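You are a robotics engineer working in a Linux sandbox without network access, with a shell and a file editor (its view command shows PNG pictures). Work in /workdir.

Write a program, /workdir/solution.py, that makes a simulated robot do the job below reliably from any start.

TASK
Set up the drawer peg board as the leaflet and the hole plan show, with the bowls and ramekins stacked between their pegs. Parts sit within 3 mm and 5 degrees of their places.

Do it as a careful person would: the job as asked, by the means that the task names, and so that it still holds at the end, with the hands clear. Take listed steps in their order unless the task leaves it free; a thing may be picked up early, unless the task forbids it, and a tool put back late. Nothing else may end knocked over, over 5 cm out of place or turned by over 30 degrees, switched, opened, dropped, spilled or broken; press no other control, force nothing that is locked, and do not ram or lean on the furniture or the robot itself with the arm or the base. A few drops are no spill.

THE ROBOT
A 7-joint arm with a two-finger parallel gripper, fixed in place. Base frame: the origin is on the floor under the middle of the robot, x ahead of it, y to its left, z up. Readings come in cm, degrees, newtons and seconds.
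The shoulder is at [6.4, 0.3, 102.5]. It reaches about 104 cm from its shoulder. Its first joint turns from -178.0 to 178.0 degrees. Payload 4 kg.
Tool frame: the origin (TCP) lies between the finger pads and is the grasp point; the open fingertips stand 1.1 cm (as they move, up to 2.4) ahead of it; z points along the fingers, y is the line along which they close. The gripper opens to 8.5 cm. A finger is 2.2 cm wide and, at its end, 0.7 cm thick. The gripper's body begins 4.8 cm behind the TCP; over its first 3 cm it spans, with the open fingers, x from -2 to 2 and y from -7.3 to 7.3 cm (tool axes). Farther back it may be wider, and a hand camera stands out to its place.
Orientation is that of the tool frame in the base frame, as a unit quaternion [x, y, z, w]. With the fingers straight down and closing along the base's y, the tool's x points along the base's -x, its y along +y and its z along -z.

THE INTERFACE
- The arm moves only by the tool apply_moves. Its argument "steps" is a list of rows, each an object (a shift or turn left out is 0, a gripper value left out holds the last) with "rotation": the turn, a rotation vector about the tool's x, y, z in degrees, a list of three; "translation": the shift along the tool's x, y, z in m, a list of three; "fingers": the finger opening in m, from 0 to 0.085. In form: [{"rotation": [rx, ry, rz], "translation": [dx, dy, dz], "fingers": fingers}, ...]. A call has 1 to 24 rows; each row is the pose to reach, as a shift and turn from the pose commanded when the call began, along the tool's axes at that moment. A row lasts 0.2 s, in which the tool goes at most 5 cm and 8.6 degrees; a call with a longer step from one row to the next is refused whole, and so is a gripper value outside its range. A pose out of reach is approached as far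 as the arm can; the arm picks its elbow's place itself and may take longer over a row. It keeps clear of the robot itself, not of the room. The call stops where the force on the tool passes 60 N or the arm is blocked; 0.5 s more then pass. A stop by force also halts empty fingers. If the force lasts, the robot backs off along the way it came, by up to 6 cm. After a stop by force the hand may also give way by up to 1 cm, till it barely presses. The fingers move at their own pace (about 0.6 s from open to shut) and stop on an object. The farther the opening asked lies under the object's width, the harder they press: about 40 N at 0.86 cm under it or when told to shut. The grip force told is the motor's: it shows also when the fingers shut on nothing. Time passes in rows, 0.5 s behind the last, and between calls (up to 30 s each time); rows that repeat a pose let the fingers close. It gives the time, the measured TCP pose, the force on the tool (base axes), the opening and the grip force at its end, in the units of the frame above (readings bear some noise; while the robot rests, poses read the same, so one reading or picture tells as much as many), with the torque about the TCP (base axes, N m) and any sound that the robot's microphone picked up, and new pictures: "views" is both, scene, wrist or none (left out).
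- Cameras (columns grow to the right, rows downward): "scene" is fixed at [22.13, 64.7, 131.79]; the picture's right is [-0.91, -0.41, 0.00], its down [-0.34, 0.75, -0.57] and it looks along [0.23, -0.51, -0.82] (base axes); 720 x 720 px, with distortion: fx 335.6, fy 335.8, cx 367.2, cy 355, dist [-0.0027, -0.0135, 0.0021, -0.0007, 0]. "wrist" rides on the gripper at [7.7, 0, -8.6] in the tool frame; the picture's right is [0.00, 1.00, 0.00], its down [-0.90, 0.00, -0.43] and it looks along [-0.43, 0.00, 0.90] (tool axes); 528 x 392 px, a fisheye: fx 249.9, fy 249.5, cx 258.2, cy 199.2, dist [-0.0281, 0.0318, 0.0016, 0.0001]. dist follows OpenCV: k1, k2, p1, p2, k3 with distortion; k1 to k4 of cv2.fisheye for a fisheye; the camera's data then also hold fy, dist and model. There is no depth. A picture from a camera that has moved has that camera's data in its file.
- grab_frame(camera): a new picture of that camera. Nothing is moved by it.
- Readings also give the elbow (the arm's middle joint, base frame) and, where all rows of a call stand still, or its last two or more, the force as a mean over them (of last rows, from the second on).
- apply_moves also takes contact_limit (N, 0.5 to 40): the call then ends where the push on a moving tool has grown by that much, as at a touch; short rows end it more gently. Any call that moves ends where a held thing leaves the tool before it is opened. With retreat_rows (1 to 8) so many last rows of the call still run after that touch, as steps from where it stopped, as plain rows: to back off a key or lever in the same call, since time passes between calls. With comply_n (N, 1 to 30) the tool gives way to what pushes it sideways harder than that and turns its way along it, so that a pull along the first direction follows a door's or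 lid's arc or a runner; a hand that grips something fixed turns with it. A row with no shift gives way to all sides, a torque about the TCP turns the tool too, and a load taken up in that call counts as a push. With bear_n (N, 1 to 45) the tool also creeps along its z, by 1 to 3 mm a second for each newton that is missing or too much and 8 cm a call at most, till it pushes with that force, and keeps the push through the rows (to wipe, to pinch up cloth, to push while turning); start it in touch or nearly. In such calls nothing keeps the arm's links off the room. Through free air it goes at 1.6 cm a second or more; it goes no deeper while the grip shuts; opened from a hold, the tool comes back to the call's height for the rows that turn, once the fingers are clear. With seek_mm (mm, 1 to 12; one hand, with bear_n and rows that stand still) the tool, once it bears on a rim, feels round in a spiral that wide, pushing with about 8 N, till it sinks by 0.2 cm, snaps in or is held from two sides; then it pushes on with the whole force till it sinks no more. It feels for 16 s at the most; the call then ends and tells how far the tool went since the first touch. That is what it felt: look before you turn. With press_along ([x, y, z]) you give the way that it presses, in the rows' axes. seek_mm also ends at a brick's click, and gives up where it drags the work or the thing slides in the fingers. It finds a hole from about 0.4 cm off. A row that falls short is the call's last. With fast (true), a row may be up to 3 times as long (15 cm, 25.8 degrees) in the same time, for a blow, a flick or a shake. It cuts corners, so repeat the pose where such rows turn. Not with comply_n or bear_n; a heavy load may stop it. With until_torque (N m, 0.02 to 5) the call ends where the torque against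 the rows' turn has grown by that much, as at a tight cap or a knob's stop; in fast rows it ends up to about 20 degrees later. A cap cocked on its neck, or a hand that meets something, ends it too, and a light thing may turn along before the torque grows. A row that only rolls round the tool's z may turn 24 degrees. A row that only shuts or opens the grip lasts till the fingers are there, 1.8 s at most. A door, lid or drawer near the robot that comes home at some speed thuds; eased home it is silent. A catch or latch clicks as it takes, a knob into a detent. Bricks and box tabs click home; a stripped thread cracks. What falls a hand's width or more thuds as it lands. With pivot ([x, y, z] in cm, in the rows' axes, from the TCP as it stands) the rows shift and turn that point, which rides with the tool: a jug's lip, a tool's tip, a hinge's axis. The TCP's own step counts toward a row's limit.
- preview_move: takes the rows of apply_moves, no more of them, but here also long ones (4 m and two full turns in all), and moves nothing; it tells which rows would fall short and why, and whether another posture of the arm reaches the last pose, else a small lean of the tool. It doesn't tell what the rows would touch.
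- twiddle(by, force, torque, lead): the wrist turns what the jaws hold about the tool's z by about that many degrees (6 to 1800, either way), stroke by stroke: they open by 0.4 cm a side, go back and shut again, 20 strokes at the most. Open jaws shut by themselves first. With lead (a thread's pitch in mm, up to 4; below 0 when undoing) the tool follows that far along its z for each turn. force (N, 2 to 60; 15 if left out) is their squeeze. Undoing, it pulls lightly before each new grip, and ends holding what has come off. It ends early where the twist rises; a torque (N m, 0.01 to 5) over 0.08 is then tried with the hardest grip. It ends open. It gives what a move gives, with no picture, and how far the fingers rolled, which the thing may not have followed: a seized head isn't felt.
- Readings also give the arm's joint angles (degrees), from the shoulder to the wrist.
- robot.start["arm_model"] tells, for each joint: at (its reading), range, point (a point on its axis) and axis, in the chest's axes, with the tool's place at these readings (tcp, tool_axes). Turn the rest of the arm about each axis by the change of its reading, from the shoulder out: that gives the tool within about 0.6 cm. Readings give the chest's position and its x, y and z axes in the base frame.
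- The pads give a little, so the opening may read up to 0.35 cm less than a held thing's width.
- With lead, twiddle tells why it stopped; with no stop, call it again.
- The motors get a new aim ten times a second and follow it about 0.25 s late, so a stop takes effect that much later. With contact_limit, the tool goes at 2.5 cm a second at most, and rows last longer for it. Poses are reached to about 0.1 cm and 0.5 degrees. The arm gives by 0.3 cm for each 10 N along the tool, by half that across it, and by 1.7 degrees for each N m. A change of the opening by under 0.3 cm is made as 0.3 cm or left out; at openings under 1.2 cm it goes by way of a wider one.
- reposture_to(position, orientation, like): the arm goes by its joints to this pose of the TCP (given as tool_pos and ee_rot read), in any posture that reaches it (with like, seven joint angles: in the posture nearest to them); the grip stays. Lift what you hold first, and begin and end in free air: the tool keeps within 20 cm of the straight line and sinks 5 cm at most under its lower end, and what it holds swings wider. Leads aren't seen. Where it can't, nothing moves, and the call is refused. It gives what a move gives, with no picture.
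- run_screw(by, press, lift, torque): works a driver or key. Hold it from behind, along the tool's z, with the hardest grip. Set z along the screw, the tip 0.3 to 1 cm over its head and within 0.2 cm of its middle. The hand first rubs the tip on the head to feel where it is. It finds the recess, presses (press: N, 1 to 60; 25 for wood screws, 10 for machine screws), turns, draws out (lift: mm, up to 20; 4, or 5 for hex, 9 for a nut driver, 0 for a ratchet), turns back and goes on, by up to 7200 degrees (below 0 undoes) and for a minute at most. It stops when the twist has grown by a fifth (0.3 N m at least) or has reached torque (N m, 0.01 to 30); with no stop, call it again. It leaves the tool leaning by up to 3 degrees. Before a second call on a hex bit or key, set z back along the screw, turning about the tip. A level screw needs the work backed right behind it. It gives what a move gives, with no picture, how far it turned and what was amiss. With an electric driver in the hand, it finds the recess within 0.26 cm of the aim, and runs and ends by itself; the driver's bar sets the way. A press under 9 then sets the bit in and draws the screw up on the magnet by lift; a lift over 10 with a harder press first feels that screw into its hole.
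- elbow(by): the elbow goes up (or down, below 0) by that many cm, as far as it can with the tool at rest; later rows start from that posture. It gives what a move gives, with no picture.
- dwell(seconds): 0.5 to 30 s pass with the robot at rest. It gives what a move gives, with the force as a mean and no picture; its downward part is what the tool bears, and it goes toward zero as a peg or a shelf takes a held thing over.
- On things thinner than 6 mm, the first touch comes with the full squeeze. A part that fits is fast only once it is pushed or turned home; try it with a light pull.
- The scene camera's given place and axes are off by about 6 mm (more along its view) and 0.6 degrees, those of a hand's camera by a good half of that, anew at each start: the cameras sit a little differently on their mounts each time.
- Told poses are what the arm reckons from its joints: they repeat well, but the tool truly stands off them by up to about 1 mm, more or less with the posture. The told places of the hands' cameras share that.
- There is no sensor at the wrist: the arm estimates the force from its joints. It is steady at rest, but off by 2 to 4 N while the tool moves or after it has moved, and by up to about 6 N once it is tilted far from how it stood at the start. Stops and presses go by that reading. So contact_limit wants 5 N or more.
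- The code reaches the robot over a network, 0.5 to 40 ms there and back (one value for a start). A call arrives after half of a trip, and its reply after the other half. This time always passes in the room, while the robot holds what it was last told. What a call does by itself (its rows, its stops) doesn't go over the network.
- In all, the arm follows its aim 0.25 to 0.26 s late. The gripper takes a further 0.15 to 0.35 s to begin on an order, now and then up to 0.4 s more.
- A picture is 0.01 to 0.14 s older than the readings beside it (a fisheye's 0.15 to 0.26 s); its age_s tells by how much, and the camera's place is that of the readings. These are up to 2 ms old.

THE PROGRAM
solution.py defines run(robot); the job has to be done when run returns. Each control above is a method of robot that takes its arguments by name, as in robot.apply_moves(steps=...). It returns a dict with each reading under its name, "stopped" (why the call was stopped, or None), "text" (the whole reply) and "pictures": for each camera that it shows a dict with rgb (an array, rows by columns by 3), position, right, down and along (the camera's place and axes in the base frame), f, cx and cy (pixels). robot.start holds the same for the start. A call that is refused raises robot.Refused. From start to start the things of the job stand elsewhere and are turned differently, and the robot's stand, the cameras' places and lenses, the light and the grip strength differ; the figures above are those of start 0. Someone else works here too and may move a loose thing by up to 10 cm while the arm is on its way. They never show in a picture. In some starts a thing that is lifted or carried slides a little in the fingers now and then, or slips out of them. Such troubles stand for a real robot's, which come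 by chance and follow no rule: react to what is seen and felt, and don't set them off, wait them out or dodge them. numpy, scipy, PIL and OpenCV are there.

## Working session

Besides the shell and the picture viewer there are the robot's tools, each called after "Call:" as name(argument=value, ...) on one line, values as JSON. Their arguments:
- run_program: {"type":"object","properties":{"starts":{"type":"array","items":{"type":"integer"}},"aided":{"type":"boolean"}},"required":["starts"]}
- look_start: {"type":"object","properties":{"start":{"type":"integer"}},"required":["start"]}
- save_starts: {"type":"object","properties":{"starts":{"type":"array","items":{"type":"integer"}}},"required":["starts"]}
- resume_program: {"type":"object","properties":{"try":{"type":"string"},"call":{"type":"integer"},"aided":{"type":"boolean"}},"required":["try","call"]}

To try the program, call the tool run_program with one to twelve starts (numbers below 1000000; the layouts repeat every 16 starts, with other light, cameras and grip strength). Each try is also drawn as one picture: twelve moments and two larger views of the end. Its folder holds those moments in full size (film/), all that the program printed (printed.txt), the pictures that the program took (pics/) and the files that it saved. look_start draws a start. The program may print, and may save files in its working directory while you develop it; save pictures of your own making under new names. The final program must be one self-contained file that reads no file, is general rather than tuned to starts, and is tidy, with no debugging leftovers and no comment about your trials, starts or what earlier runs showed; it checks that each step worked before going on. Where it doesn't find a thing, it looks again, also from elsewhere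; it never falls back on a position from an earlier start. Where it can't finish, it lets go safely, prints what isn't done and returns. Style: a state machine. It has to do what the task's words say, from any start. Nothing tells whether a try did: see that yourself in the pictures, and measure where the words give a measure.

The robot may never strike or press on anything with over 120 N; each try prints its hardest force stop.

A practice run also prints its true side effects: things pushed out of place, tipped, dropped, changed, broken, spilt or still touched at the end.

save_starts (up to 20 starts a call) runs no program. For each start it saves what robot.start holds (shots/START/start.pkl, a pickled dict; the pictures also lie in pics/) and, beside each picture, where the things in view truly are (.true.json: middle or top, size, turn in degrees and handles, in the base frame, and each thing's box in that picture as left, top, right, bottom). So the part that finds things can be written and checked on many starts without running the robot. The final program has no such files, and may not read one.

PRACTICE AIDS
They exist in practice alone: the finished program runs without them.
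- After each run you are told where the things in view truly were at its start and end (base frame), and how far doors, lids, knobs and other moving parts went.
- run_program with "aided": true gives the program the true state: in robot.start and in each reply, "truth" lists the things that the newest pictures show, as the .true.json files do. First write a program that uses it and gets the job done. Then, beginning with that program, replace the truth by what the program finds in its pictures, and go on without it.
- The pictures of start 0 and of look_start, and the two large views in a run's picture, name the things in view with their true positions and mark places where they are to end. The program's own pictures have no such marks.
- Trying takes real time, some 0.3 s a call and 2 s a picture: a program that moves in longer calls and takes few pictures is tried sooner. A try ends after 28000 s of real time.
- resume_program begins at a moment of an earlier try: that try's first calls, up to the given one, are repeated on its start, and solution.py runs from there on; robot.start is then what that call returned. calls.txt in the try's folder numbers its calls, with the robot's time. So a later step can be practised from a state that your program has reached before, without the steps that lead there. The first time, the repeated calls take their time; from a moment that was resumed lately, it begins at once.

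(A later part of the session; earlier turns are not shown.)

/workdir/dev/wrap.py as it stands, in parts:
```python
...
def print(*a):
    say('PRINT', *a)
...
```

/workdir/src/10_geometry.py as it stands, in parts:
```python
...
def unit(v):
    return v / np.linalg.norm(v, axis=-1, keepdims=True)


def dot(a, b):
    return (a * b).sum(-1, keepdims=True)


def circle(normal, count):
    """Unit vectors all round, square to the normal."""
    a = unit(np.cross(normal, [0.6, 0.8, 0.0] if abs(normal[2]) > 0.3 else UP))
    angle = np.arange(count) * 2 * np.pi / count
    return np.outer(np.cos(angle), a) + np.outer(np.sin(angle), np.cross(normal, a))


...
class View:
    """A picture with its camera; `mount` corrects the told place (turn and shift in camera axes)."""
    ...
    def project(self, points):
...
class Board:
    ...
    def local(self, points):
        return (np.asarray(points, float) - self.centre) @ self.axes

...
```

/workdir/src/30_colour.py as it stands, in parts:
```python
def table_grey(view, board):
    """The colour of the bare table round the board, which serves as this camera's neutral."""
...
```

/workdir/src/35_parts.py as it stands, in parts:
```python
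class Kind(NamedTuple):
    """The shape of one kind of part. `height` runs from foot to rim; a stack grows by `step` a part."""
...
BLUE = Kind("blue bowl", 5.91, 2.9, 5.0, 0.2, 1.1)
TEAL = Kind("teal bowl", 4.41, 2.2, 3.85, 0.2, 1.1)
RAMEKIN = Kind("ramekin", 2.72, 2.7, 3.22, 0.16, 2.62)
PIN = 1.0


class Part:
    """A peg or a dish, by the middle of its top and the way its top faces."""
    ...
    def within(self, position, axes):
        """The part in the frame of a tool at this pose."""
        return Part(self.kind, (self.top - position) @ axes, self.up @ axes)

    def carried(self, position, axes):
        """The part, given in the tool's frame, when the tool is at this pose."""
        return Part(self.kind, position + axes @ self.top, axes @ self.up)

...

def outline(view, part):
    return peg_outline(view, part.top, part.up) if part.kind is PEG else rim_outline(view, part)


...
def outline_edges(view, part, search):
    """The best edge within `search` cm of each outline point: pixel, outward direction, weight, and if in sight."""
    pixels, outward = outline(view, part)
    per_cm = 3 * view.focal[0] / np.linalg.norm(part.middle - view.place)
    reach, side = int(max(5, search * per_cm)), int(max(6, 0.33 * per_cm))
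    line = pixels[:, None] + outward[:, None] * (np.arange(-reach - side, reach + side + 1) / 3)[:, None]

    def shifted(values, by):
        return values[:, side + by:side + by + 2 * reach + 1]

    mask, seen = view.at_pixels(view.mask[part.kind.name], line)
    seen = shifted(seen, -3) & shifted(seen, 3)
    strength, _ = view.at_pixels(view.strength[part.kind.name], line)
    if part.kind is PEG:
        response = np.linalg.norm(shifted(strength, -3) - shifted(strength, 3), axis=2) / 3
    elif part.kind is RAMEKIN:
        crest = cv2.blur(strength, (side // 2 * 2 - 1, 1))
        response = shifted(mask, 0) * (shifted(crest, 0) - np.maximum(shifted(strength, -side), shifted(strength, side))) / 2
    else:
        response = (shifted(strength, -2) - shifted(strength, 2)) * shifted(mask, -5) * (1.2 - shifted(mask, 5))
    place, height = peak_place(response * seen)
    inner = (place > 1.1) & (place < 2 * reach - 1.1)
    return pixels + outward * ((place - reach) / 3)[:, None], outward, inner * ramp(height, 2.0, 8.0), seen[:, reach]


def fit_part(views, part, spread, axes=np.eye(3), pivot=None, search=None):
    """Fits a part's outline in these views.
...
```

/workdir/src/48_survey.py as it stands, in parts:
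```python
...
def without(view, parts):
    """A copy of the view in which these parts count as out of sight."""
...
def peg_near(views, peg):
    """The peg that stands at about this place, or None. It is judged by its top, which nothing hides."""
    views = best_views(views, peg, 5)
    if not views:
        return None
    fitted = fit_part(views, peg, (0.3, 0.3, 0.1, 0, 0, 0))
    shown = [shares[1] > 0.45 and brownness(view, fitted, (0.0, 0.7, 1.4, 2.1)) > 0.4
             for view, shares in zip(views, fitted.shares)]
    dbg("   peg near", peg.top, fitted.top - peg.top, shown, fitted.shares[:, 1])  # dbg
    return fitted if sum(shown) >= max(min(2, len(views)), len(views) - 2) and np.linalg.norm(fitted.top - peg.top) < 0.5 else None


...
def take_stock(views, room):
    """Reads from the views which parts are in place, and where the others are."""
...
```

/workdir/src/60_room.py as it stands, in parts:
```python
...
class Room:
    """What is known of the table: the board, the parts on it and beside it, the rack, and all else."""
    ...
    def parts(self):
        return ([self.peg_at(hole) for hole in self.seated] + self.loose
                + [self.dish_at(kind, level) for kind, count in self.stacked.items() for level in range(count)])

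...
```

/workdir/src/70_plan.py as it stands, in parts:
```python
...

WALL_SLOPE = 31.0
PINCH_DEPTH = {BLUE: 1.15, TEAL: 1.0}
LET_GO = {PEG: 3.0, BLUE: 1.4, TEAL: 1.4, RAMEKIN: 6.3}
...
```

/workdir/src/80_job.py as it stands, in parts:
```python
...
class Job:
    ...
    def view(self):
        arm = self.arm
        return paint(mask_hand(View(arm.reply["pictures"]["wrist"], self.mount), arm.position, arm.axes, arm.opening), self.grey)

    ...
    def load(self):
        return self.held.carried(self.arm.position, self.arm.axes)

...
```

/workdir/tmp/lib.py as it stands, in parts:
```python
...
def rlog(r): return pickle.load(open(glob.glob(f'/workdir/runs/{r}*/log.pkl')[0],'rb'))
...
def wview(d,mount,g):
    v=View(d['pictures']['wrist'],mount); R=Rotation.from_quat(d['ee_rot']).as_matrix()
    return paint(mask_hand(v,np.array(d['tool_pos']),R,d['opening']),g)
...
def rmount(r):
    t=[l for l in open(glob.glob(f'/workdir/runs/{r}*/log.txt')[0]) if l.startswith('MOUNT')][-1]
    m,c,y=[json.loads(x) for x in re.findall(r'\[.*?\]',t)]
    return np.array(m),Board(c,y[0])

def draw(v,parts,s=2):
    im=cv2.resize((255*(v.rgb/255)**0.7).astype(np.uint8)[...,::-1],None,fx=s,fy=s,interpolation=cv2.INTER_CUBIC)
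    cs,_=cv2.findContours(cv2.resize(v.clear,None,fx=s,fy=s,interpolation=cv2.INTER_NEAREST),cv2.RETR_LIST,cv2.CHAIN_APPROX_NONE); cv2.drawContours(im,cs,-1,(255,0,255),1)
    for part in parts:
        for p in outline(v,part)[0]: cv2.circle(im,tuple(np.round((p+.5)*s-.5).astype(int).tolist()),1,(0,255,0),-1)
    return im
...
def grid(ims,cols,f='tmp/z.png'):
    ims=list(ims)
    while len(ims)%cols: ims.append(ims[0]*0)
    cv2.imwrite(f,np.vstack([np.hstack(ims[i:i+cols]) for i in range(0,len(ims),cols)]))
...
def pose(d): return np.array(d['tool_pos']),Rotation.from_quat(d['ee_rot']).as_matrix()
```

View /workdir/runs/011_start0/film.png

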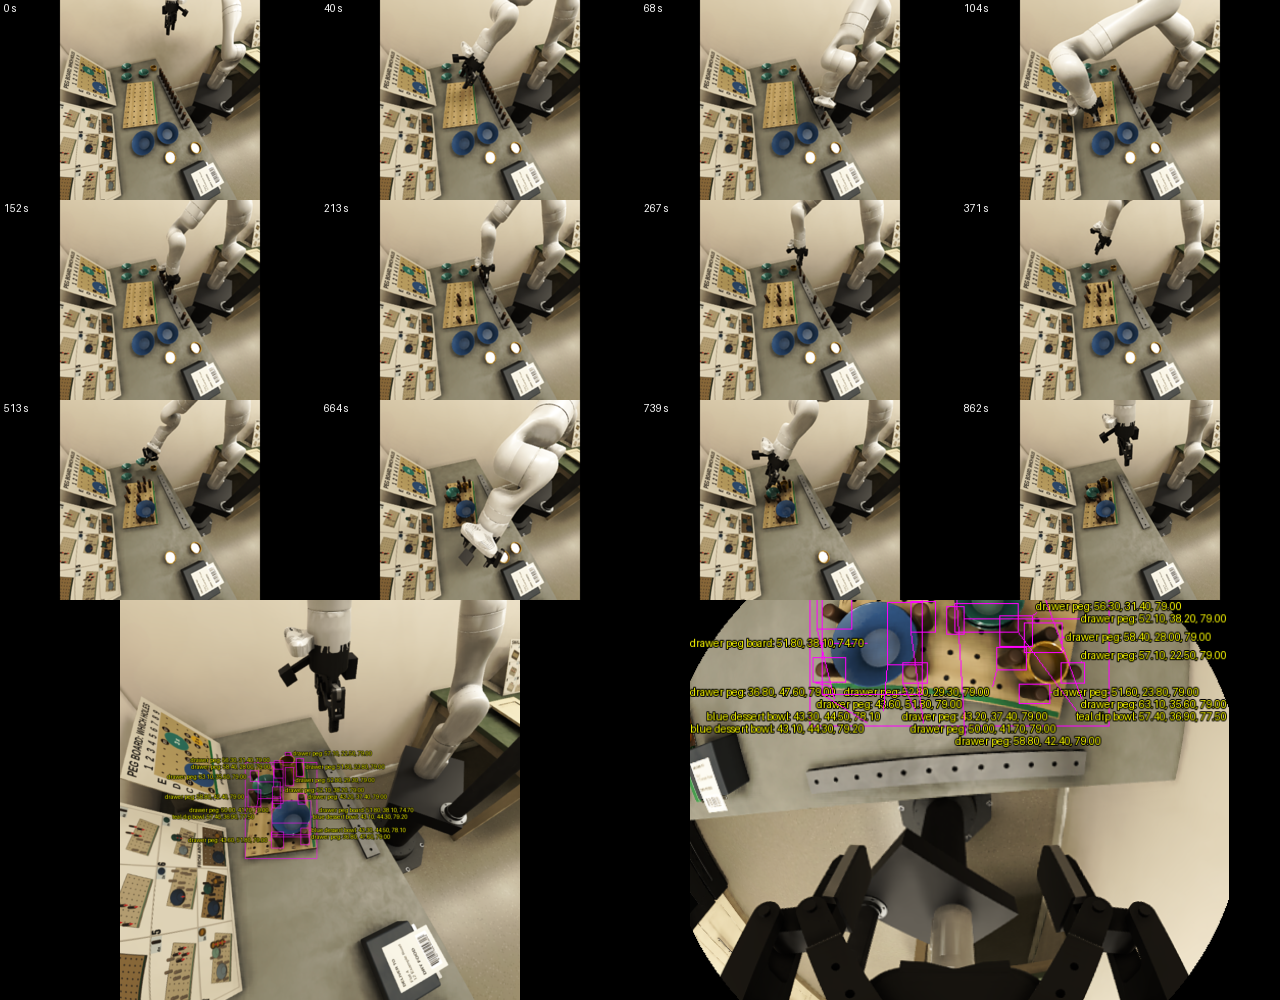

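```bash
cd /workdir && cat > tmp/lg.sh <<'EOF'
#!/bin/bash
# usage: lg.sh RUN from to
awk -v a="$2" -v b="$3" '{ if (match($0,/^  \[[0-9]+\]/)) { n=substr($0,RSTART+3,RLENGTH-4)+0 } if (n>=a && n<=b) print }' /workdir/runs/$1*/log.txt | grep -v "every row is in reach" | grep -v "peg near" | sed -e "s/(Kind(name='\([a-z ]*\)'[^)]*)/(\1/" -e 's/apply_ //' | cut -c1-${4:-200}
EOF
chmod +x tmp/lg.sh; tmp/lg.sh 011_start1 243 262; python3 - <<'EOF'
exec(open('tmp/lib.py').read())
L=rlog('011_start1')
for i in (284,):
    for t in L[i][1]['truth']:
        if 'bowl' in t['name'] or 'board' in t['name']: print(t)
EOF
grep -h "load\|placed\|found" runs/011_start?/log.txt | grep -v "\[\[[0-9. ]* [0-9. ]* [0-9. ]*\]\]" | grep -v "found.* 83\.[345]" | cut -c1-170 | head -60
```

```text
  [243] n=5 t=454.4 p=[52.17, 27.86, 85.55] F=[-0.1, 1.4, 1.0] op=2.97 q=[29, 42, -4, 82, 4, 57, -66]   
  [244] n=5 t=455.9 p=[52.22, 27.85, 89.0] F=[-1.3, -0.4, 1.0] op=2.97 q=[29, 39, -4, 79, 3, 62, -66] PIC  
   placed C8 [-0.    0.04 -0.01] 0.3 [1.   0.77 0.95] ['truth-mine [ 0.04  0.04 -0.  ] tilt 0']
## CHOOSE (peg, 'C8')
## APPROACH (blue bowl, 0)
  [246] n=24 t=461.8 p=[27.46, 38.97, 88.3] F=[0.5, 0.8, -0.2] op=2.57 q=[32, 24, -35, 122, 37, 20, 10]   
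  [247] n=15 t=465.6 p=[16.66, 43.8, 87.9] F=[0.9, 1.1, 0.2] op=2.57 q=[91, 20, 18, 132, 73, -8, 17] PIC  
   found [0.07 0.05 0.  ] [0.99] [18.51 51.6  79.01] ['truth-mine [-0.11  0.   -0.01] tilt 0']
  [248] n=7 t=468.0 p=[16.69, 43.68, 83.16] F=[-1.6, 1.5, 0.9] op=2.57 q=[98, 30, 30, 136, 48, -21, 41] PIC  
   found [0.05 0.08 0.  ] [0.99] [18.56 51.68 79.01] ['truth-mine [-0.16 -0.08 -0.01] tilt 0']
## GRASP (blue bowl, 0)
  [249] n=9 t=470.4 p=[17.12, 45.48, 80.14] F=[-2.0, 2.2, 1.2] op=2.57 q=[98, 37, 31, 133, 45, -25, 42]   
  [250] n=2 t=471.9 p=[17.11, 45.48, 80.16] F=[-2.3, 2.2, 1.5] op=0.43 q=[98, 37, 31, 133, 44, -26, 43]   
  [251] n=4 t=473.3 p=[17.12, 45.41, 81.53] F=[-0.8, 2.1, 0.1] op=0.43 q=[97, 34, 29, 133, 47, -22, 41]   
  [252] n=8 t=475.9 p=[17.09, 45.45, 90.89] F=[-1.4, 1.4, -0.8] op=0.43 q=[54, 19, -26, 126, 58, 10, 35] PIC  
   load [-0.03 -0.09  0.05] [2.13 0.1  0.07] [[0.93]] top [18.57 51.59 89.66] lean 2.23 ['truth-mine [-0.15  0.   -0.06] tilt 2']
## CARRY (blue bowl, 0)
  [254] n=24 t=481.6 p=[30.01, 46.08, 93.08] F=[-0.8, 0.3, -0.6] op=0.43 q=[76, 47, -4, 66, 29, 89, -43]   
  [255] n=5 t=483.1 p=[30.06, 46.05, 90.81] F=[-0.5, -1.1, -0.9] op=0.43 q=[76, 49, -4, 67, 29, 86, -44] PIC  
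   board 15 21 [-0.01 -0.07  0.04] 0.03 0.09
   load [-0.08  0.26  0.66] [-1.32  0.26  0.17] [[0.97]] top [34.64 40.84 89.4 ] lean 1.16 ['truth-mine [-0.37  0.59  0.3 ] tilt 0']
## SET_DOWN (blue bowl, 0)
  [256] n=2 t=484.2 p=[29.75, 46.45, 91.43] F=[-0.3, 0.5, -1.4] op=0.43 q=[75, 48, -5, 66, 28, 87, -43]   
  [257] n=16 t=488.0 p=[29.75, 46.5, 84.12] F=[-0.7, -0.1, -1.2] op=0.43 q=[75, 54, -6, 70, 30, 79, -48]   
  [258] n=6 t=489.7 p=[29.72, 46.45, 82.99] F=[-0.4, 0.4, -0.8] op=0.43 q=[75, 54, -6, 70, 30, 78, -49]   
  [259] n=10 t=492.2 p=[29.74, 46.44, 81.99] F=[-1.7, 0.9, -0.4] op=0.43 q=[75, 55, -6, 71, 30, 77, -49]   
   set down at [ 0.02  0.   -0.11]
## RELEASE (blue bowl, 0)
  [260] n=2 t=493.4 p=[29.74, 46.45, 82.02] F=[-0.3, 1.8, 1.9] op=1.39 q=[75, 55, -6, 71, 30, 77, -49]   
  [261] n=5 t=494.9 p=[28.67, 47.63, 84.57] F=[-0.6, 0.1, 1.4] op=1.39 q=[76, 54, -6, 67, 30, 81, -48]   
  [262] n=5 t=496.4 p=[28.71, 47.62, 87.73] F=[-0.4, 1.1, 0.5] op=1.39 q=[76, 52, -6, 66, 29, 85, -46] PIC  
   placed 0 [-0.68  0.13  0.01] 1.04 [0.88] ['truth-mine [ 0.01  0.11 -0.06] tilt 0']
   setback RELEASE (blue bowl, 0) -> SURVEY call 262
## SURVEY (blue bowl, 0)
{'name': 'drawer peg board', 'centre': [43.8, 36.5, 74.7], 'size': [37.0, 21.5, 1.5], 'yaw': -47.0, 'tilt': 0, 'foot_top_z': [74.0, 75.5]}
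{'name': 'blue dessert bowl', 'centre': [33.9, 41.8, 87.2], 'size': [11.8, 11.6, 5.2], 'yaw': -171.0, 'tilt': 2, 'foot_top_z': [84.3, 90.1]}
{'name': 'blue dessert bowl', 'centre': [29.5, 60.5, 76.6], 'size': [11.8, 11.6, 5.2], 'yaw': -43.0, 'tilt': 0, 'foot_top_z': [74.0, 79.2]}
{'name': 'teal dip bowl', 'centre': [58.1, 13.9, 76.0], 'size': [8.8, 8.7, 4.0], 'yaw': 128.0, 'tilt': 0, 'foot_top_z': [74.0, 78.0]}
   placed A1 [-0.03  0.01  0.02] 0.15 [0.95 1.   0.95] ['truth-mine [ 0.06 -0.03 -0.07] tilt 0']
   placed C1 [-0.02 -0.04 -0.04] 0.29 [1. 1. 1.] ['truth-mine [ 0.06 -0.05 -0.02] tilt 0']
   placed A4 [-0.01 -0.02  0.  ] 0.16 [1. 1. 1.] ['truth-mine [ 0.13 -0.02 -0.04] tilt 0']
   placed C4 [-0.04  0.01 -0.03] 0.09 [1. 1. 1.] ['truth-mine [ 0.12  0.03 -0.03] tilt 0']
   placed C5 [ 0.02  0.05 -0.05] 0.19 [1.   1.   0.91] ['truth-mine [ 0.07 -0.04 -0.  ] tilt 0']
   placed C7 [-0.06 -0.04 -0.09] 0.37 [1. 1. 1.] ['truth-mine [ 0.14 -0.04  0.05] tilt 0']
   placed E5 [-0.01 -0.07 -0.02] 0.27 [0.95 0.86 1.  ] ['truth-mine [ 0.07 -0.02 -0.02] tilt 0']
   placed E7 [ 0.05 -0.   -0.01] 0.15 [1. 1. 1.] ['truth-mine [ 0.08 -0.02 -0.04] tilt 0']
   placed A8 [-0.01 -0.01  0.02] 0.17 [1. 1. 1.] ['truth-mine [ 0.1  -0.   -0.04] tilt 0']
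   placed B7 [-0.06 -0.1  -0.13] 0.44 [0.5 1.  1. ] ['truth-mine [ 0.07 -0.02  0.08] tilt 0']
   placed B9 [ 0.04 -0.02  0.01] 0.14 [1. 1. 1.] ['truth-mine [ 0.09 -0.   -0.02] tilt 0']
   placed C8 [-0.02 -0.01  0.01] 0.09 [1.   0.95 0.95] ['truth-mine [ 0.1  -0.05 -0.03] tilt 0']
   found [0.05 0.04 0.  ] [1.] [25.44 51.41 79.  ] ['truth-mine [ 0.06 -0.01 -0.  ] tilt 0']
   found [0.02 0.03 0.  ] [0.97] [25.47 51.44 79.  ] ['truth-mine [ 0.03 -0.04 -0.  ] tilt 0']
   load [-0.05 -0.06  0.22] [1.62 0.29 0.18] [[0.98]] top [25.5  51.44 89.57] lean 1.6 ['truth-mine [ 0.04 -0.09  0.03] tilt 1']
   load [-0.05 -0.01  0.03] [ 0.02 -0.07 -0.04] [[0.98]] top [43.37 44.63 89.75] lean 0.06 ['truth-mine [-0.07 -0.13  0.05] tilt 0']
   placed 0 [-0.03 -0.15 -0.07] 0.79 [0.88] ['truth-mine [ 0.15 -0.07  0.05] tilt 0']
   found [0.07 0.04 0.  ] [1.] [35.15 61.27 79.  ] ['truth-mine [ 0.05 -0.07 -0.  ] tilt 0']
   found [0.06 0.04 0.  ] [0.99] [35.21 61.31 79.  ] ['truth-mine [-0.01 -0.11 -0.  ] tilt 0']
   load [-0.05 -0.11  0.12] [2.11 0.26 0.16] [[0.97]] top [35.17 61.21 89.63] lean 2.42 ['truth-mine [ 0.08 -0.02 -0.03] tilt 2']
   load [-0.07  0.18  0.3 ] [ 0.18 -0.51 -0.33] [[0.98]] top [43.59 44.77 89.61] lean 0.89 ['truth-mine [-0.19 -0.23  0.09] tilt 0']
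   placed 1 [ 0.02 -0.34 -0.11] 0.54 [0.84] ['truth-mine [ 0.07 -0.12  0.08] tilt 0']
   found [-0.02  0.03  0.  ] [0.91] [63.93 12.42 77.85] ['truth-mine [ 0.07 -0.02 -0.03] tilt 0']
   found [ 0.09 -0.03  0.  ] [0.6] [64.01 12.4  77.85] ['truth-mine [-0.01  0.   -0.03] tilt 0']
   load [-0.06 -0.13  0.1 ] [1.39 1.74 1.06] [[0.81]] top [63.95 12.27 88.59] lean 2.35 ['truth-mine [ 0.   -0.12  0.03] tilt 1']
   load [-0.07  0.08  0.14] [-0.03 -0.59 -0.38] [[0.75]] top [57.64 36.96 88.61] lean 1.01 ['truth-mine [-0.07 -0.04  0.11] tilt 2']
   placed 0 [-0.03 -0.11 -0.14] 1.06 [0.8] ['truth-mine [ 0.03 -0.04  0.09] tilt 0']
   found [0.04 0.05 0.  ] [0.92] [74.37 22.92 77.85] []
   found [ 0.08 -0.02  0.  ] [0.82] [74.46 22.9  77.85] []
   load [-0.09 -0.07  0.23] [1.1  0.32 0.19] [[0.89]] top [74.52 22.74 88.5 ] lean 1.31 []
   load [ 0.04  0.03 -0.14] [0.79 0.35 0.22] [[0.93]] top [57.53 37.1  88.73] lean 1.25 []
   placed 1 [-0.02  0.07 -0.19] 0.86 [0.81] ['truth-mine [-0.13 -0.11 -0.95] tilt 0']
   found [ 0.08 -0.04  0.  ] [0.86] [83.01 11.49 77.85] []
   found [ 0.05 -0.01  0.  ] [0.74] [83.06 11.49 77.85] []
   load [-0.11 -0.11  0.08] [1.54 0.94 0.56] [[0.88]] top [82.98 11.45 88.61] lean 1.78 []
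   load [0.08 0.08 0.07] [ 1.4  -0.68 -0.47] [[0.73]] top [57.39 37.06 88.61] lean 1.84 []
   placed 2 [-0.1  -0.03 -0.14] 1.16 [0.72] ['truth-mine [-0.06 -0.13 -2.1 ] tilt 0']
   found [0.02 0.05 0.  ] [0.96] [59.81  2.01 77.22] []
   found [-0.03 -0.02  0.  ] [0.73] [59.78  1.99 77.22] []
   load [0.12 0.11 0.  ] [0. 0. 0.] [[0.36]] top [59.88  1.89 88.05] lean 0.11 []
   load [ 0.05 -0.07  0.  ] [0. 0. 0.] [[0.52]] top [54.82 26.05 88.02] lean 0.28 []
   placed 0 [ 0.08 -0.05 -0.1 ] 1.42 [0.69] []
   found [0.06 0.01 0.  ] [1.] [19.59 61.41 77.22] []
   found [-5.94 -2.95  0.  ] [0.94] [13.66 58.46 77.22] []
   found [-0.05  0.08  0.  ] [0.91] [13.61 58.54 77.22] []
   found [ 0.04 -0.01  0.  ] [0.84] [13.65 58.53 77.22] []
   found [-0.02  0.01  0.  ] [0.98] [ 8.97 52.   77.26] []
   found [ 0.01 -0.01  0.  ] [0.88] [ 8.98 51.99 77.26] []
   load [ 0.01 -0.03  0.  ] [0. 0. 0.] [[0.48]] top [ 8.96 52.   88.08] lean 0.08 []
   load [-0.05 -0.02 -0.  ] [0. 0. 0.] [[0.57]] top [54.89 25.9  88.  ] lean 0.17 []
   placed 1 [-0.08 -0.04 -0.18] 3.73 [0.88] []
   found [ 0.   -0.01  0.  ] [0.94] [13.63 58.55 77.26] []
   found [ 0.09 -0.05  0.  ] [0.94] [13.64 58.51 77.25] []
   found [-0.01  0.02  0.  ] [0.81] [13.63 58.53 77.25] []
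   load [ 0.11 -0.09 -0.  ] [0. 0. 0.] [[0.46]] top [13.48 58.56 87.97] lean 0.1 []
   load [ 0.01 -0.04 -0.  ] [0. 0. 0.] [[0.66]] top [54.86 25.99 88.14] lean 0.3 []
   placed 2 [-0.07  0.06 -0.  ] 1.78 [0.9] []
   placed A1 [ 0.05 -0.05 -0.17] 0.15 [1.   0.82 1.  ] ['truth-mine [0.02 0.09 0.08] tilt 0']
   placed C1 [-0.01 -0.04 -0.12] 0.43 [1. 1. 1.] ['truth-mine [-0.03  0.09  0.02] tilt 0']
   placed A4 [-0.03 -0.08 -0.08] 0.38 [1.   0.95 1.  ] ['truth-mine [0.04 0.06 0.04] tilt 0']
```

```bash
cd /workdir && cat >> tmp/lib.py <<'EOF'
def load_run(r):
    L=rlog(r); m,B=rmount(r); k=[i for i,(t,d) in enumerate(L) if t=='CALIBRATE' and d.get('pictures')][0]
    g=table_grey(View(L[k][1]['pictures']['wrist'],m),B)
    return L,m,B,g,(lambda i:wview(L[i][1],m,g))
EOF
cat > tmp/t17.py <<'EOF'
exec(open('tmp/lib.py').read())
L,m,B,g,V=load_run('011_start1')
ims=[]
for i,top in ((252,[18.57,51.59,89.66]),(255,[34.27,41.43,89.7])):
    v=V(i); p=fit_part([v],Part(BLUE,top),(0.3,0.3,0.4,3,3,0),search=0.8); print(p.top,p.up,p.shares)
    im=draw(v,[Part(BLUE,top)],2); e=outline_edges(v,p,0.2)
    for q,w in zip(e[0],e[2]):
        if w>0.25: cv2.circle(im,tuple(np.round((q+.5)*2-.5).astype(int).tolist()),1,(0,0,255),-1)
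    x,y=np.round(v.project(top)*2).astype(int); ims.append(cv2.copyMakeBorder(im,300,300,300,300,0)[y+20:y+580,x+20:x+580])
grid(ims,2)
EOF
python3 tmp/t17.py
```

```text
[18.58 51.62 89.64] [0.01 0.04 1.  ] [[0.93]]
[34.63 40.85 89.41] [-0.02  0.01  1.  ] [[0.97]]
```

View /workdir/tmp/z.png

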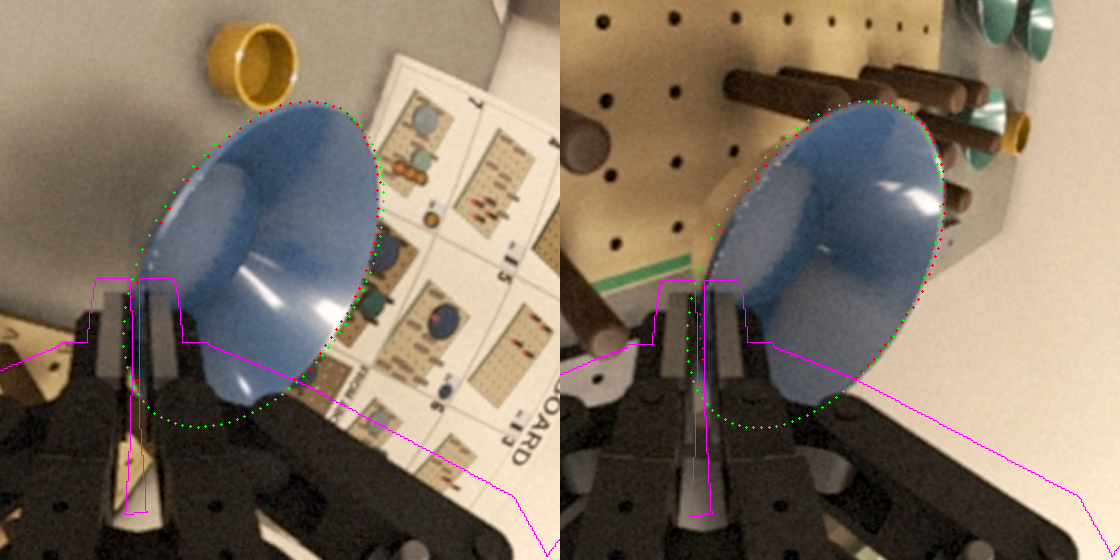

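```bash
cd /workdir && python3 - <<'EOF'
p='src/35_parts.py'; s=open(p).read()
s=s.replace('''        response = (shifted(strength, -2) - shifted(strength, 2)) * shifted(mask, -5) * (1.2 - shifted(mask, 5))
''','''        response = (shifted(strength, -2) - shifted(strength, 2)) * shifted(mask, -5) * (1.2 - shifted(mask, 5))
        seen &= ~mirroring(view, part)[:, None]
''')
s=s.replace('''def outline(view, part):''','''def mirroring(view, bowl):
    """Those points of a bowl's rim below which its outer wall shows, or nearly, and mirrors the ground."""
    spokes = circle(bowl.up, 90)
    outside = np.cos(np.radians(WALL_SLOPE)) * spokes - np.sin(np.radians(WALL_SLOPE)) * bowl.up
    return dot(outside, unit(view.place - bowl.top - bowl.kind.radius * spokes))[:, 0] > GRAZE


def outline(view, part):''')
s=s.replace('PIN = 1.0\n','PIN = 1.0\nWALL_SLOPE = 31.0\nGRAZE = -0.25\n')
open(p,'w').write(s)
p='src/70_plan.py'; s=open(p).read()
s=s.replace('WALL_SLOPE = 31.0\n','')
open(p,'w').write(s)
EOF
cat > tmp/t18.py <<'EOF'
exec(open('tmp/lib.py').read())
import sys
for r,off in (('011_start0',[0.09,-0.02,-0.02]),('011_start1',[0.03,0.08,0.04])):
    L,m,B,g,V=load_run(r)
    lines=open(glob.glob(f'runs/{r}*/log.txt')[0]).read().split('\n')
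    idx=None; kind=None; last=None; held=None; state=''
    for l in lines:
        mm=re.match(r'  \[(\d+)\]',l)
        if mm:
            idx=int(mm.group(1)); d=L[idx][1]
            if state=='GRASP' and 'opening' in d and d['opening']<1 and held is None and kind in (BLUE,TEAL):
                held=last.within(*pose(d)); ax=pose(d)[1]
                sp=unit(np.array([0,held.top[1],0])-held.top[1]*held.up[1]*held.up); lip=held.top-sp*(kind.radius-kind.lip)
                print(kind.name,'grasp top',held.top,'lip',lip,'up',held.up,'op',d['opening'])
                held=Part(kind,held.top-[0,lip[1],0],held.up); lip[1]=0
        if l.startswith('##'):
            state=l.split()[1]; kind=BLUE if 'blue' in l else TEAL if 'teal' in l else None
            if state=='APPROACH': held=None
        if kind and l.startswith('   found'):
            last=Part(kind,[float(x) for x in re.findall(r'\[(.*?)\]',l)[2].split()])
        if kind and l.startswith('   load'):
            d=L[idx][1]; p,ax=pose(d); load=held.carried(p,ax); v=V(idx)
            room=Room(B); room.stacked[kind]=int(re.search(r', (\d)\)',[x for x in lines[:lines.index(l)] if x.startswith('## CHOOSE') or x.startswith('## APPROACH')][-1]).group(1))
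            v=without(v,room.parts()) if room.parts() else v
            T=[t for t in d['truth'] if kind.name.split()[0] in t['name'] and np.linalg.norm(t['centre']-load.middle)<2]
            out=[]
            for spread in ((0,0,0,0,0,0),(0,0,0,3,5,0),(0,0,0.4,3,5,0),(0,0,0.4,0,5,0)):
                f=fit_part([v],load,spread,ax,p+ax@lip,0.8) if any(spread) else load
                mid=f.middle+0.1*f.up
                o=f"t-m {(T[0]['centre']-mid-off)@ax}" if T else ''
                out.append(f"{(f.top-load.top)@ax} r{np.round(np.degrees(np.cross(load.up,f.up))@ax,1)[:2]} {f.share:.2f} {o}" if any(spread) else o)
            print('   ',idx,' | '.join(out))
EOF
python3 tmp/t18.py
```

```text
blue bowl grasp top [-0.03  4.84  4.21] lip [-0.03 -0.05  1.26] up [ 0.    0.52 -0.86] op 0.44
    241 t-m [-0.01 -0.15  0.08] | [-0.01 -0.09  0.14] r[ 1.6 -0.1] 1.00 t-m [ 0.   -0.01 -0.03] | [-0.01 -0.08  0.19] r[ 1.4 -0.2] 1.00 t-m [ 0.01 -0.03 -0.08] | [-0.04  0.    0.52] r[ 0.  -0.6] 0.95 t-m [ 0.06 -0.15 -0.44]
    243 t-m [-0.05 -0.25  0.03] | [-0.02 -0.09  0.15] r[ 1.8 -0.2] 0.95 t-m [-0.02 -0.09 -0.08] | [-0.03 -0.07  0.27] r[ 1.3 -0.5] 0.95 t-m [ 0.01 -0.13 -0.22] | [-0.06 -0.    0.55] r[ 0.  -0.9] 0.95 t-m [ 0.06 -0.25 -0.52]
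blue bowl grasp top [-0.01  4.81  4.23] lip [-0.   -0.07  1.27] up [ 0.    0.52 -0.86] op 0.4
    257 t-m [-0.04 -0.19  0.04] | [-0.02 -0.09  0.15] r[ 1.8 -0.3] 1.00 t-m [-0.   -0.04 -0.07] | [-0.02 -0.1   0.12] r[ 1.9 -0.3] 1.00 t-m [-0.   -0.03 -0.04] | [-0.06 -0.    0.55] r[ 0.  -0.8] 0.95 t-m [ 0.06 -0.19 -0.51]
    259 t-m [-0.08 -0.25  0.05] | [-0.02 -0.1   0.16] r[ 1.9 -0.3] 0.95 t-m [-0.05 -0.08 -0.07] | [-0.04 -0.07  0.27] r[ 1.4 -0.5] 0.95 t-m [-0.02 -0.12 -0.19] | [-0.06 -0.    0.59] r[ 0.  -0.9] 0.93 t-m [ 0.02 -0.25 -0.54]
teal bowl grasp top [-0.01  3.57  3.65] lip [-0.   -0.02  1.46] up [ 0.    0.52 -0.85] op 0.48
    273 t-m [-0.08 -0.18 -0.06] | [ 0.04 -0.06  0.1 ] r[1.5 0.7] 0.43 t-m [-0.14 -0.08 -0.12] | [ 0.04 -0.05  0.12] r[1.4 0.7] 0.43 t-m [-0.14 -0.09 -0.15] | [-0.04 -0.    0.43] r[ 0.  -0.7] 0.51 t-m [-0.01 -0.18 -0.48]
    275 t-m [-0.03 -0.09 -0.01] | [ 0.03 -0.06  0.09] r[1.4 0.6] 0.51 t-m [-0.08  0.01 -0.07] | [ 0.02 -0.05  0.13] r[1.2 0.4] 0.51 t-m [-0.06 -0.01 -0.12] | [-0.02 -0.    0.37] r[ 0.  -0.4] 0.49 t-m [ 0.01 -0.09 -0.38]
teal bowl grasp top [-0.08  3.55  3.64] lip [-0.07 -0.04  1.46] up [ 0.    0.52 -0.85] op 0.44
    289  | [-0.02 -0.07  0.11] r[ 1.8 -0.3] 0.84  | [-0.06 -0.02  0.4 ] r[ 0.4 -1.1] 0.78  | [-0.07  0.    0.48] r[ 0.  -1.3] 0.78 
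    291  | [ 0.   -0.05  0.09] r[1.4 0. ] 1.00  | [ 0.02 -0.08 -0.05] r[2.1 0.4] 1.00  | [-0.04  0.    0.37] r[ 0.  -0.8] 0.95 
teal bowl grasp top [0.05 3.57 3.63] lip [ 0.04 -0.02  1.44] up [-0.    0.52 -0.85] op 0.44
    305  | [-0.05 -0.06  0.1 ] r[ 1.6 -0.8] 0.64  | [-0.08  0.    0.46] r[-0.1 -1.6] 0.74  | [-0.08  0.    0.44] r[ 0.  -1.6] 0.76 
    309  | [-0.   -0.08  0.12] r[ 2.  -0.1] 0.81  | [-0.01 -0.07  0.16] r[ 1.8 -0.1] 0.78  | [-0.06  0.    0.53] r[ 0.  -1.1] 0.79 
blue bowl grasp top [-0.04  4.85  4.28] lip [-0.03 -0.03  1.32] up [ 0.    0.52 -0.86] op 0.43
    252 t-m [ 0.14 -0.32  0.  ] | [-0.02 -0.08  0.13] r[ 1.5 -0.3] 0.92 t-m [ 0.17 -0.19 -0.09] | [-0.01 -0.08  0.13] r[ 1.5 -0.2] 0.89 t-m [ 0.16 -0.19 -0.09] | [-0.05  0.    0.5 ] r[ 0.  -0.8] 0.90 t-m [ 0.23 -0.32 -0.49]
    255 t-m [-0.04 -0.26  0.09] | [ 0.02 -0.08  0.13] r[1.5 0.3] 0.71 t-m [-0.08 -0.13 -0.  ] | [-0.01  0.03  0.63] r[-0.5 -0.2] 0.88 t-m [-0.02 -0.31 -0.54] | [ 0.   -0.    0.51] r[-0.  0.] 0.90 t-m [-0.04 -0.26 -0.42]
blue bowl grasp top [0.   4.83 4.17] lip [-0.01 -0.05  1.21] up [-0.    0.52 -0.86] op 0.4
    284 t-m [ 0.02 -0.33  0.05] | [-0.07 -0.11  0.17] r[ 2. -1.] 0.74 t-m [ 0.15 -0.16 -0.08] | [-0.11 -0.04  0.42] r[ 0.8 -1.5] 0.72 t-m [ 0.2  -0.26 -0.36] | [-0.12 -0.    0.62] r[ 0.  -1.7] 0.72 t-m [ 0.23 -0.33 -0.57]
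    286 t-m [-0.13 -0.31  0.1 ] | [-0.05 -0.1   0.16] r[ 1.8 -0.7] 0.67 t-m [-0.05 -0.15 -0.02] | [-0.07  0.01  0.71] r[-0.3 -1. ] 0.82 t-m [-0.01 -0.33 -0.62] | [-0.06  0.    0.67] r[ 0.  -0.9] 0.85 t-m [-0.03 -0.31 -0.57]
blue bowl grasp top [0.03 4.87 4.23] lip [ 0.01 -0.02  1.28] up [-0.    0.52 -0.86] op 0.4
    301 t-m [ 0.04 -0.35  0.08] | [-0.04 -0.12  0.19] r[ 2.2 -0.6] 0.74 t-m [ 0.11 -0.15 -0.06] | [-0.1  -0.02  0.65] r[ 0.3 -1.4] 0.79 t-m [ 0.2  -0.32 -0.56] | [-0.11  0.    0.71] r[ 0.  -1.5] 0.82 t-m [ 0.22 -0.35 -0.63]
    304 t-m [-0.16 -0.32  0.13] | [-0.04 -0.11  0.17] r[ 2.  -0.6] 0.62 t-m [-0.09 -0.14  0.01] | [-0.08  0.04  0.91] r[-0.8 -1.1] 0.75 t-m [-0.03 -0.38 -0.79] | [-0.05 -0.    0.73] r[ 0.  -0.8] 0.72 t-m [-0.07 -0.32 -0.6 ]
teal bowl grasp top [0.06 3.57 3.64] lip [ 0.06 -0.03  1.45] up [ 0.    0.52 -0.86] op 0.43
    318 t-m [ 0.05 -0.21  0.07] | [ 0.01 -0.07  0.11] r[1.8 0.3] 0.47 t-m [ 0.02 -0.09 -0.01] | [ 0.21 -0.13 -0.46] r[3.3 3.8] 0.47 t-m [-0.3   0.    0.59] | [-0.07  0.    0.53] r[ 0.  -1.3] 0.42 t-m [ 0.16 -0.21 -0.46]
    320 t-m [ 0.02 -0.28  0.05] | [ 0.01 -0.08  0.13] r[2.1 0.1] 0.78 t-m [ 0.01 -0.14 -0.05] | [-0.03 -0.05  0.32] r[ 1.2 -0.6] 0.78 t-m [ 0.08 -0.2  -0.26] | [-0.07 -0.    0.57] r[ 0.  -1.3] 0.74 t-m [ 0.14 -0.28 -0.52]
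teal bowl grasp top [0.01 3.51 3.64] lip [ 0.01 -0.09  1.45] up [ 0.    0.52 -0.85] op 0.43
    334  | [-0.03 -0.07  0.11] r[ 1.7 -0.5] 0.78  | [-0.03 -0.04  0.24] r[ 1.1 -0.6] 0.78  | [-0.09  0.    0.5 ] r[ 0.  -1.8] 0.79 
    336  | [-0.02 -0.08  0.12] r[ 1.9 -0.3] 0.86  | [-0.05 -0.04  0.3 ] r[ 1.1 -0.9] 0.83  | [-0.08 -0.    0.53] r[ 0.  -1.6] 0.79 
teal bowl grasp top [-0.02  3.57  3.6 ] lip [-0.01 -0.03  1.42] up [ 0.    0.52 -0.86] op 0.49
    350  | [-0.01 -0.07  0.11] r[ 1.8 -0.1] 0.89  | [-0.03 -0.05  0.2 ] r[ 1.4 -0.5] 0.89  | [-0.07  0.    0.48] r[ 0.  -1.4] 0.81 
    352  | [ 0.03 -0.09  0.14] r[2.2 0.5] 0.92  | [ 0.01 -0.07  0.23] r[1.8 0.2] 0.92  | [-0.05  0.    0.6 ] r[ 0. -1.] 0.89 
```

```bash
cd /workdir && tmp/lg.sh 011_start0 336 349; echo ...; tmp/lg.sh 011_start0 376 384;  tmp/lg.sh 011_start1 48 62; grep "peg near" runs/011_start0/log.txt | tail -28 | cut -c1-150 | grep False
```

```text
  [336] repost n=0 t=639.8 p=[38.72, 27.18, 106.04] F=[-0.9, 0.7, -1.2] op=7.04 q=[39, 16, -1, 84, 0, 80, 0]   
  [338] n=20 t=644.4 p=[19.53, 61.35, 86.5] F=[0.0, 0.5, -0.3] op=7.04 q=[70, 54, -18, 57, 16, 71, 22] PIC  
   found [0.06 0.01 0.  ] [1.] [19.59 61.41 77.22] []
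  [339] n=7 t=646.4 p=[19.56, 61.44, 81.1] F=[-0.3, -0.3, 0.5] op=7.04 q=[70, 57, -17, 60, 16, 64, 21] PIC  
   found [-5.94 -2.95  0.  ] [0.94] [13.66 58.46 77.22] []
  [340] n=4 t=647.9 p=[19.49, 61.37, 86.5] F=[-0.8, 0.2, -3.0] op=7.04 q=[70, 54, -18, 57, 16, 71, 22]   
   setback APPROACH (ramekin, 1) -> CHOOSE call 340
## CHOOSE (ramekin, 1)
## APPROACH (ramekin, 1)
  [342] n=9 t=650.9 p=[13.67, 58.48, 86.46] F=[0.9, 1.4, -0.5] op=7.04 q=[76, 48, -13, 69, 10, 64, -7] PIC  
   found [-0.05  0.08  0.  ] [0.91] [13.61 58.54 77.22] []
  [343] n=7 t=652.9 p=[13.58, 58.6, 81.11] F=[-0.5, 1.4, 1.6] op=7.04 q=[77, 52, -11, 72, 10, 58, -6] PIC  
   found [ 0.04 -0.01  0.  ] [0.84] [13.65 58.53 77.22] []
## GRASP (ramekin, 1)
  [344] n=8 t=654.8 p=[13.71, 58.55, 79.22] F=[-1.3, 0.3, 1.9] op=7.04 q=[76, 53, -11, 73, 10, 55, -6]  stopped in row 6: the force on the tool changed by as much as was asked; the commanded pose now 
  [345] n=2 t=655.8 p=[13.71, 58.54, 79.25] F=[-1.4, 1.0, 0.6] op=7.04 q=[77, 53, -11, 73, 10, 55, -6]   
  [346] n=6 t=657.5 p=[13.7, 58.55, 86.55] F=[-0.6, 0.4, -1.9] op=7.04 q=[76, 48, -12, 69, 10, 64, -6]   
   setback GRASP (ramekin, 1) -> SURVEY call 346
## SURVEY (ramekin, 1)
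  [348] n=8 t=659.7 p=[16.18, 54.27, 95.7] F=[-0.7, -0.2, -1.2] op=8.52 q=[71, 31, -13, 83, 8, 57, -6] PIC  
...
  [376] n=5 t=715.6 p=[54.91, 25.95, 84.71] F=[-1.1, 1.2, -2.2] op=6.4 q=[16, 46, -22, 79, 19, 58, 35]   
  [377] n=5 t=717.2 p=[54.86, 25.98, 86.88] F=[-0.7, 0.2, -1.2] op=6.4 q=[16, 44, -23, 78, 18, 62, 36] PIC  
   placed 1 [-0.08 -0.04 -0.18] 3.73 [0.88] []
## CHOOSE (ramekin, 1)
## APPROACH (ramekin, 2)
  [379] n=23 t=723.6 p=[13.64, 58.54, 86.49] F=[-0.2, -0.3, -0.1] op=7.0 q=[75, 48, -15, 68, 12, 65, -37] PIC  
   found [ 0.   -0.01  0.  ] [0.94] [13.63 58.55 77.26] []
  [380] n=7 t=725.6 p=[13.17, 58.94, 82.29] F=[-3.6, -1.2, 16.6] op=7.24 q=[75, 51, -15, 72, 12, 58, -37] PIC  
   halted: the arm fell short
   setback APPROACH (ramekin, 2) -> RECOVER call 380
## RECOVER (ramekin, 2)
  [381] n=5 t=727.1 p=[13.53, 58.61, 85.45] F=[-0.4, 0.8, -2.1] op=7.0 q=[75, 49, -14, 69, 12, 64, -38]   
   halted: the arm fell short
   setback RECOVER (ramekin, 2) -> RECOVER call 381
## RECOVER (ramekin, 2)
  [382] n=4 t=728.5 p=[13.51, 58.62, 88.43] F=[0.1, 0.4, -2.8] op=7.0 q=[75, 47, -15, 67, 11, 68, -37]   
## SURVEY (ramekin, 2)
  [384] n=10 t=731.0 p=[26.66, 54.78, 100.74] F=[-0.6, 1.0, -1.7] op=8.48 q=[57, 34, -22, 69, 14, 69, -9] PIC  
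  [49] n=13 t=102.2 p=[33.11, 48.41, 93.07] F=[1.5, -1.0, -1.0] op=2.01 q=[51, 40, -18, 72, 12, 70, -12] PIC  
   board 33 42 [0.02 0.05 0.04] 0.0 0.1
   load [-0.02 -0.01  0.03] [-0.26  0.02 -0.  ] [[0.82 0.85 0.89]] top [33.12 48.43 93.88] lean 0.28 ['truth-mine [-0.04  0.07 -0.08] tilt 0']
## INSERT (peg, 'C1')
  [50] n=7 t=104.2 p=[33.16, 48.41, 86.33] F=[0.4, -0.5, 1.1] op=2.01 q=[51, 44, -17, 78, 14, 60, -13] PIC  
   board 30 39 [-0.02 -0.02 -0.04] -0.05 0.1
   load [-0.24 -0.03 -0.72] [-0.22  3.98 -0.02] [[1.   0.53 0.91]] top [33.01 48.24 87.86] lean 4.18 ['truth-mine [-0.01  0.   -0.77] tilt 0']
  [51] n=5 t=106.0 p=[33.26, 48.51, 85.65] F=[-0.3, -1.1, 0.7] op=2.01 q=[52, 48, -17, 72, 13, 66, -12] PIC  
   board 30 39 [-0.02  0.02  0.12] 0.03 0.17
   load [0.03 0.03 0.3 ] [ 0.34 -1.21 -0.01] [[1.   0.57 1.  ]] top [33.2  48.43 86.89] lean 1.32 ['truth-mine [-0.03  0.05 -0.49] tilt 4']
  [52] n=4 t=107.4 p=[33.35, 48.72, 84.26] F=[0.3, -0.4, 0.5] op=2.01 q=[52, 49, -17, 72, 13, 65, -12]   
  [53] n=5 t=109.0 p=[33.43, 48.65, 83.78] F=[-1.0, 0.0, 1.5] op=2.01 q=[52, 49, -17, 73, 13, 64, -12]   
  [54] n=3 t=110.1 p=[33.34, 48.69, 83.67] F=[-0.1, -0.9, 3.3] op=2.01 q=[52, 49, -17, 73, 13, 64, -12]   
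  [55] n=12 t=112.2 p=[33.46, 48.81, 83.65] F=[0.0, 0.6, 3.3] op=2.01 q=[52, 49, -17, 74, 13, 63, -12]  stopped in row 8: the force on the tool changed by as much as was asked; the commanded pose now 
   insert from [-0.02 -0.01  0.2 ] depth -0.18
  [56] n=5 t=113.7 p=[33.42, 48.74, 86.12] F=[-1.9, -0.5, -0.2] op=2.01 q=[52, 47, -17, 72, 13, 67, -12]   
   setback INSERT (peg, 'C1') -> INSERT call 56
## INSERT (peg, 'C1')
  [57] n=5 t=115.2 p=[33.25, 48.53, 85.98] F=[0.4, 0.8, -1.1] op=2.01 q=[52, 46, -17, 74, 13, 64, -12] PIC  
   board 29 39 [-0.01 -0.01 -0.12] -0.0 0.1
   load [ 0.05 -0.06 -0.03] [-0.26 -2.78  0.02] [[1.   0.46 0.91]] top [33.15 48.5  87.25] lean 2.74 ['truth-mine [ 0.05  0.09 -0.46] tilt 7']
  [58] n=5 t=117.0 p=[33.31, 48.49, 85.83] F=[-0.8, -0.1, 0.9] op=2.01 q=[51, 45, -17, 78, 13, 60, -12] PIC  
   board 31 38 [ 0.02 -0.03  0.01] -0.01 0.11
   load [0.1  0.05 0.64] [ 0.19 -2.96  0.02] [[1.   0.83 1.  ]] top [33.28 48.46 86.45] lean 2.93 ['truth-mine [0.07 0.22 0.14] tilt 4']
  [59] n=5 t=118.6 p=[33.16, 48.48, 86.47] F=[0.4, 0.9, 0.0] op=2.01 q=[51, 42, -17, 81, 14, 55, -14] PIC  
   board 31 38 [-0.02  0.   -0.02] -0.0 0.1
   load [ 0.03  0.01 -0.01] [ 0.09 -0.2   0.01] [[0.91 0.85 1.  ]] top [33.13 48.45 87.1 ] lean 0.18 ['truth-mine [0.08 0.16 0.2 ] tilt 1']
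  [60] n=5 t=120.3 p=[33.25, 48.46, 84.87] F=[-0.1, -1.3, 0.7] op=2.01 q=[51, 44, -16, 82, 14, 53, -14]   
  [61] n=6 t=122.1 p=[33.15, 48.49, 84.2] F=[-1.2, -1.3, 1.4] op=2.01 q=[51, 44, -16, 83, 14, 52, -14]   
  [62] n=12 t=125.0 p=[33.17, 48.46, 82.74] F=[-0.4, -2.3, 2.8] op=2.01 q=[52, 45, -16, 84, 15, 50, -14]   
   insert from [-0.03  0.02  0.23] depth 1.23
## RELEASE (peg, 'C1')
   peg near [58.29 28.06 83.53] [-0.02  0.01 -0.01] [True, True, True, False] [0.91 0.91 0.45 0.64]
   peg near [52.77 29.36 83.5 ] [0.01 0.02 0.  ] [True, np.False_, False, False, True] [0.73 0.41 0.91 1.   0.92]
   peg near [56.99 22.57 83.5 ] [ 0.04 -0.06  0.02] [True, True, True, True, False] [1.   0.77 0.68 1.   0.94]
   peg near [53.04 29.22 83.4 ] [-0.26  0.16  0.1 ] [True, np.False_, False, False, True] [0.73 0.36 0.95 1.   0.92]
   peg near [52.8  29.39 83.4 ] [-0.02 -0.01  0.1 ] [True, np.False_, False, False, True] [0.73 0.36 0.91 1.   0.92]
   peg near [49.83 41.64 83.5 ] [0.01 0.04 0.06] [np.False_, True, True, True] [0.31 0.68 0.68 1.  ]
   peg near [51.94 38.24 83.5 ] [0.04 0.04 0.09] [True, True, False, True] [1.   0.68 0.78 1.  ]
   peg near [56.16 31.45 83.5 ] [ 0.03 -0.01  0.06] [np.False_, True, True, True, True] [0.36 0.64 0.77 0.95 0.86]
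   peg near [52.77 29.34 83.5 ] [-0.01  0.03  0.06] [True, True, True, False] [0.73 1.   0.91 0.86]
   peg near [58.27 28.05 83.5 ] [0.   0.03 0.07] [True, True, False, True, True] [0.77 0.95 0.45 0.86 0.82]
```

```bash
cd /workdir && cat > tmp/t16.py <<'EOF'
exec(open('tmp/lib.py').read())
ims=[]
for r in ('011_start0','011_start1'):
    L,m,B,g,V=load_run(r)
    idx=[i for i,(t,d) in enumerate(L) if t=='SURVEY' and d.get('pictures')][:9]; print(idx)
    vs=[V(i) for i in idx]
    room=Room(B); take_stock(vs,room); P=room.loose
    print([B.local(p.top)[:2].round(1).tolist() for p in P])
    if r[-1]=='0': ims+=[draw(v,P,1) for v in vs]
grid(ims,3)
EOF
python3 tmp/t16.py
```

```text
[11, 13, 14, 16, 17, 19, 20, 22, 24]
[[-13.1, -25.7], [-8.9, -24.9], [23.9, -17.6], [-21.3, -27.5], [-17.2, -26.6], [19.8, -18.5], [11.6, -20.4], [3.3, -22.2], [7.5, -21.3], [-0.8, -23.1], [-25.2, -15.7], [-28.4, -2.2], [28.3, -3.4], [24.8, 10.9], [39.0, 12.2], [35.0, -12.5], [-36.8, -15.3], [-34.4, -29.3]]
[11, 13, 14, 16, 17, 19, 20, 22, 24]
[[27.7, -19.1], [23.5, -18.9], [2.6, -18.0], [6.8, -18.2], [-5.8, -17.6], [-1.6, -17.8], [-14.3, -17.2], [-18.3, -16.9], [11.0, -18.4], [19.4, -18.7], [15.2, -18.5], [-27.2, 5.4], [-28.3, -8.7], [26.3, -5.1], [39.1, 6.4], [25.7, 7.7], [39.5, -7.1], [-38.9, -2.2]]
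```

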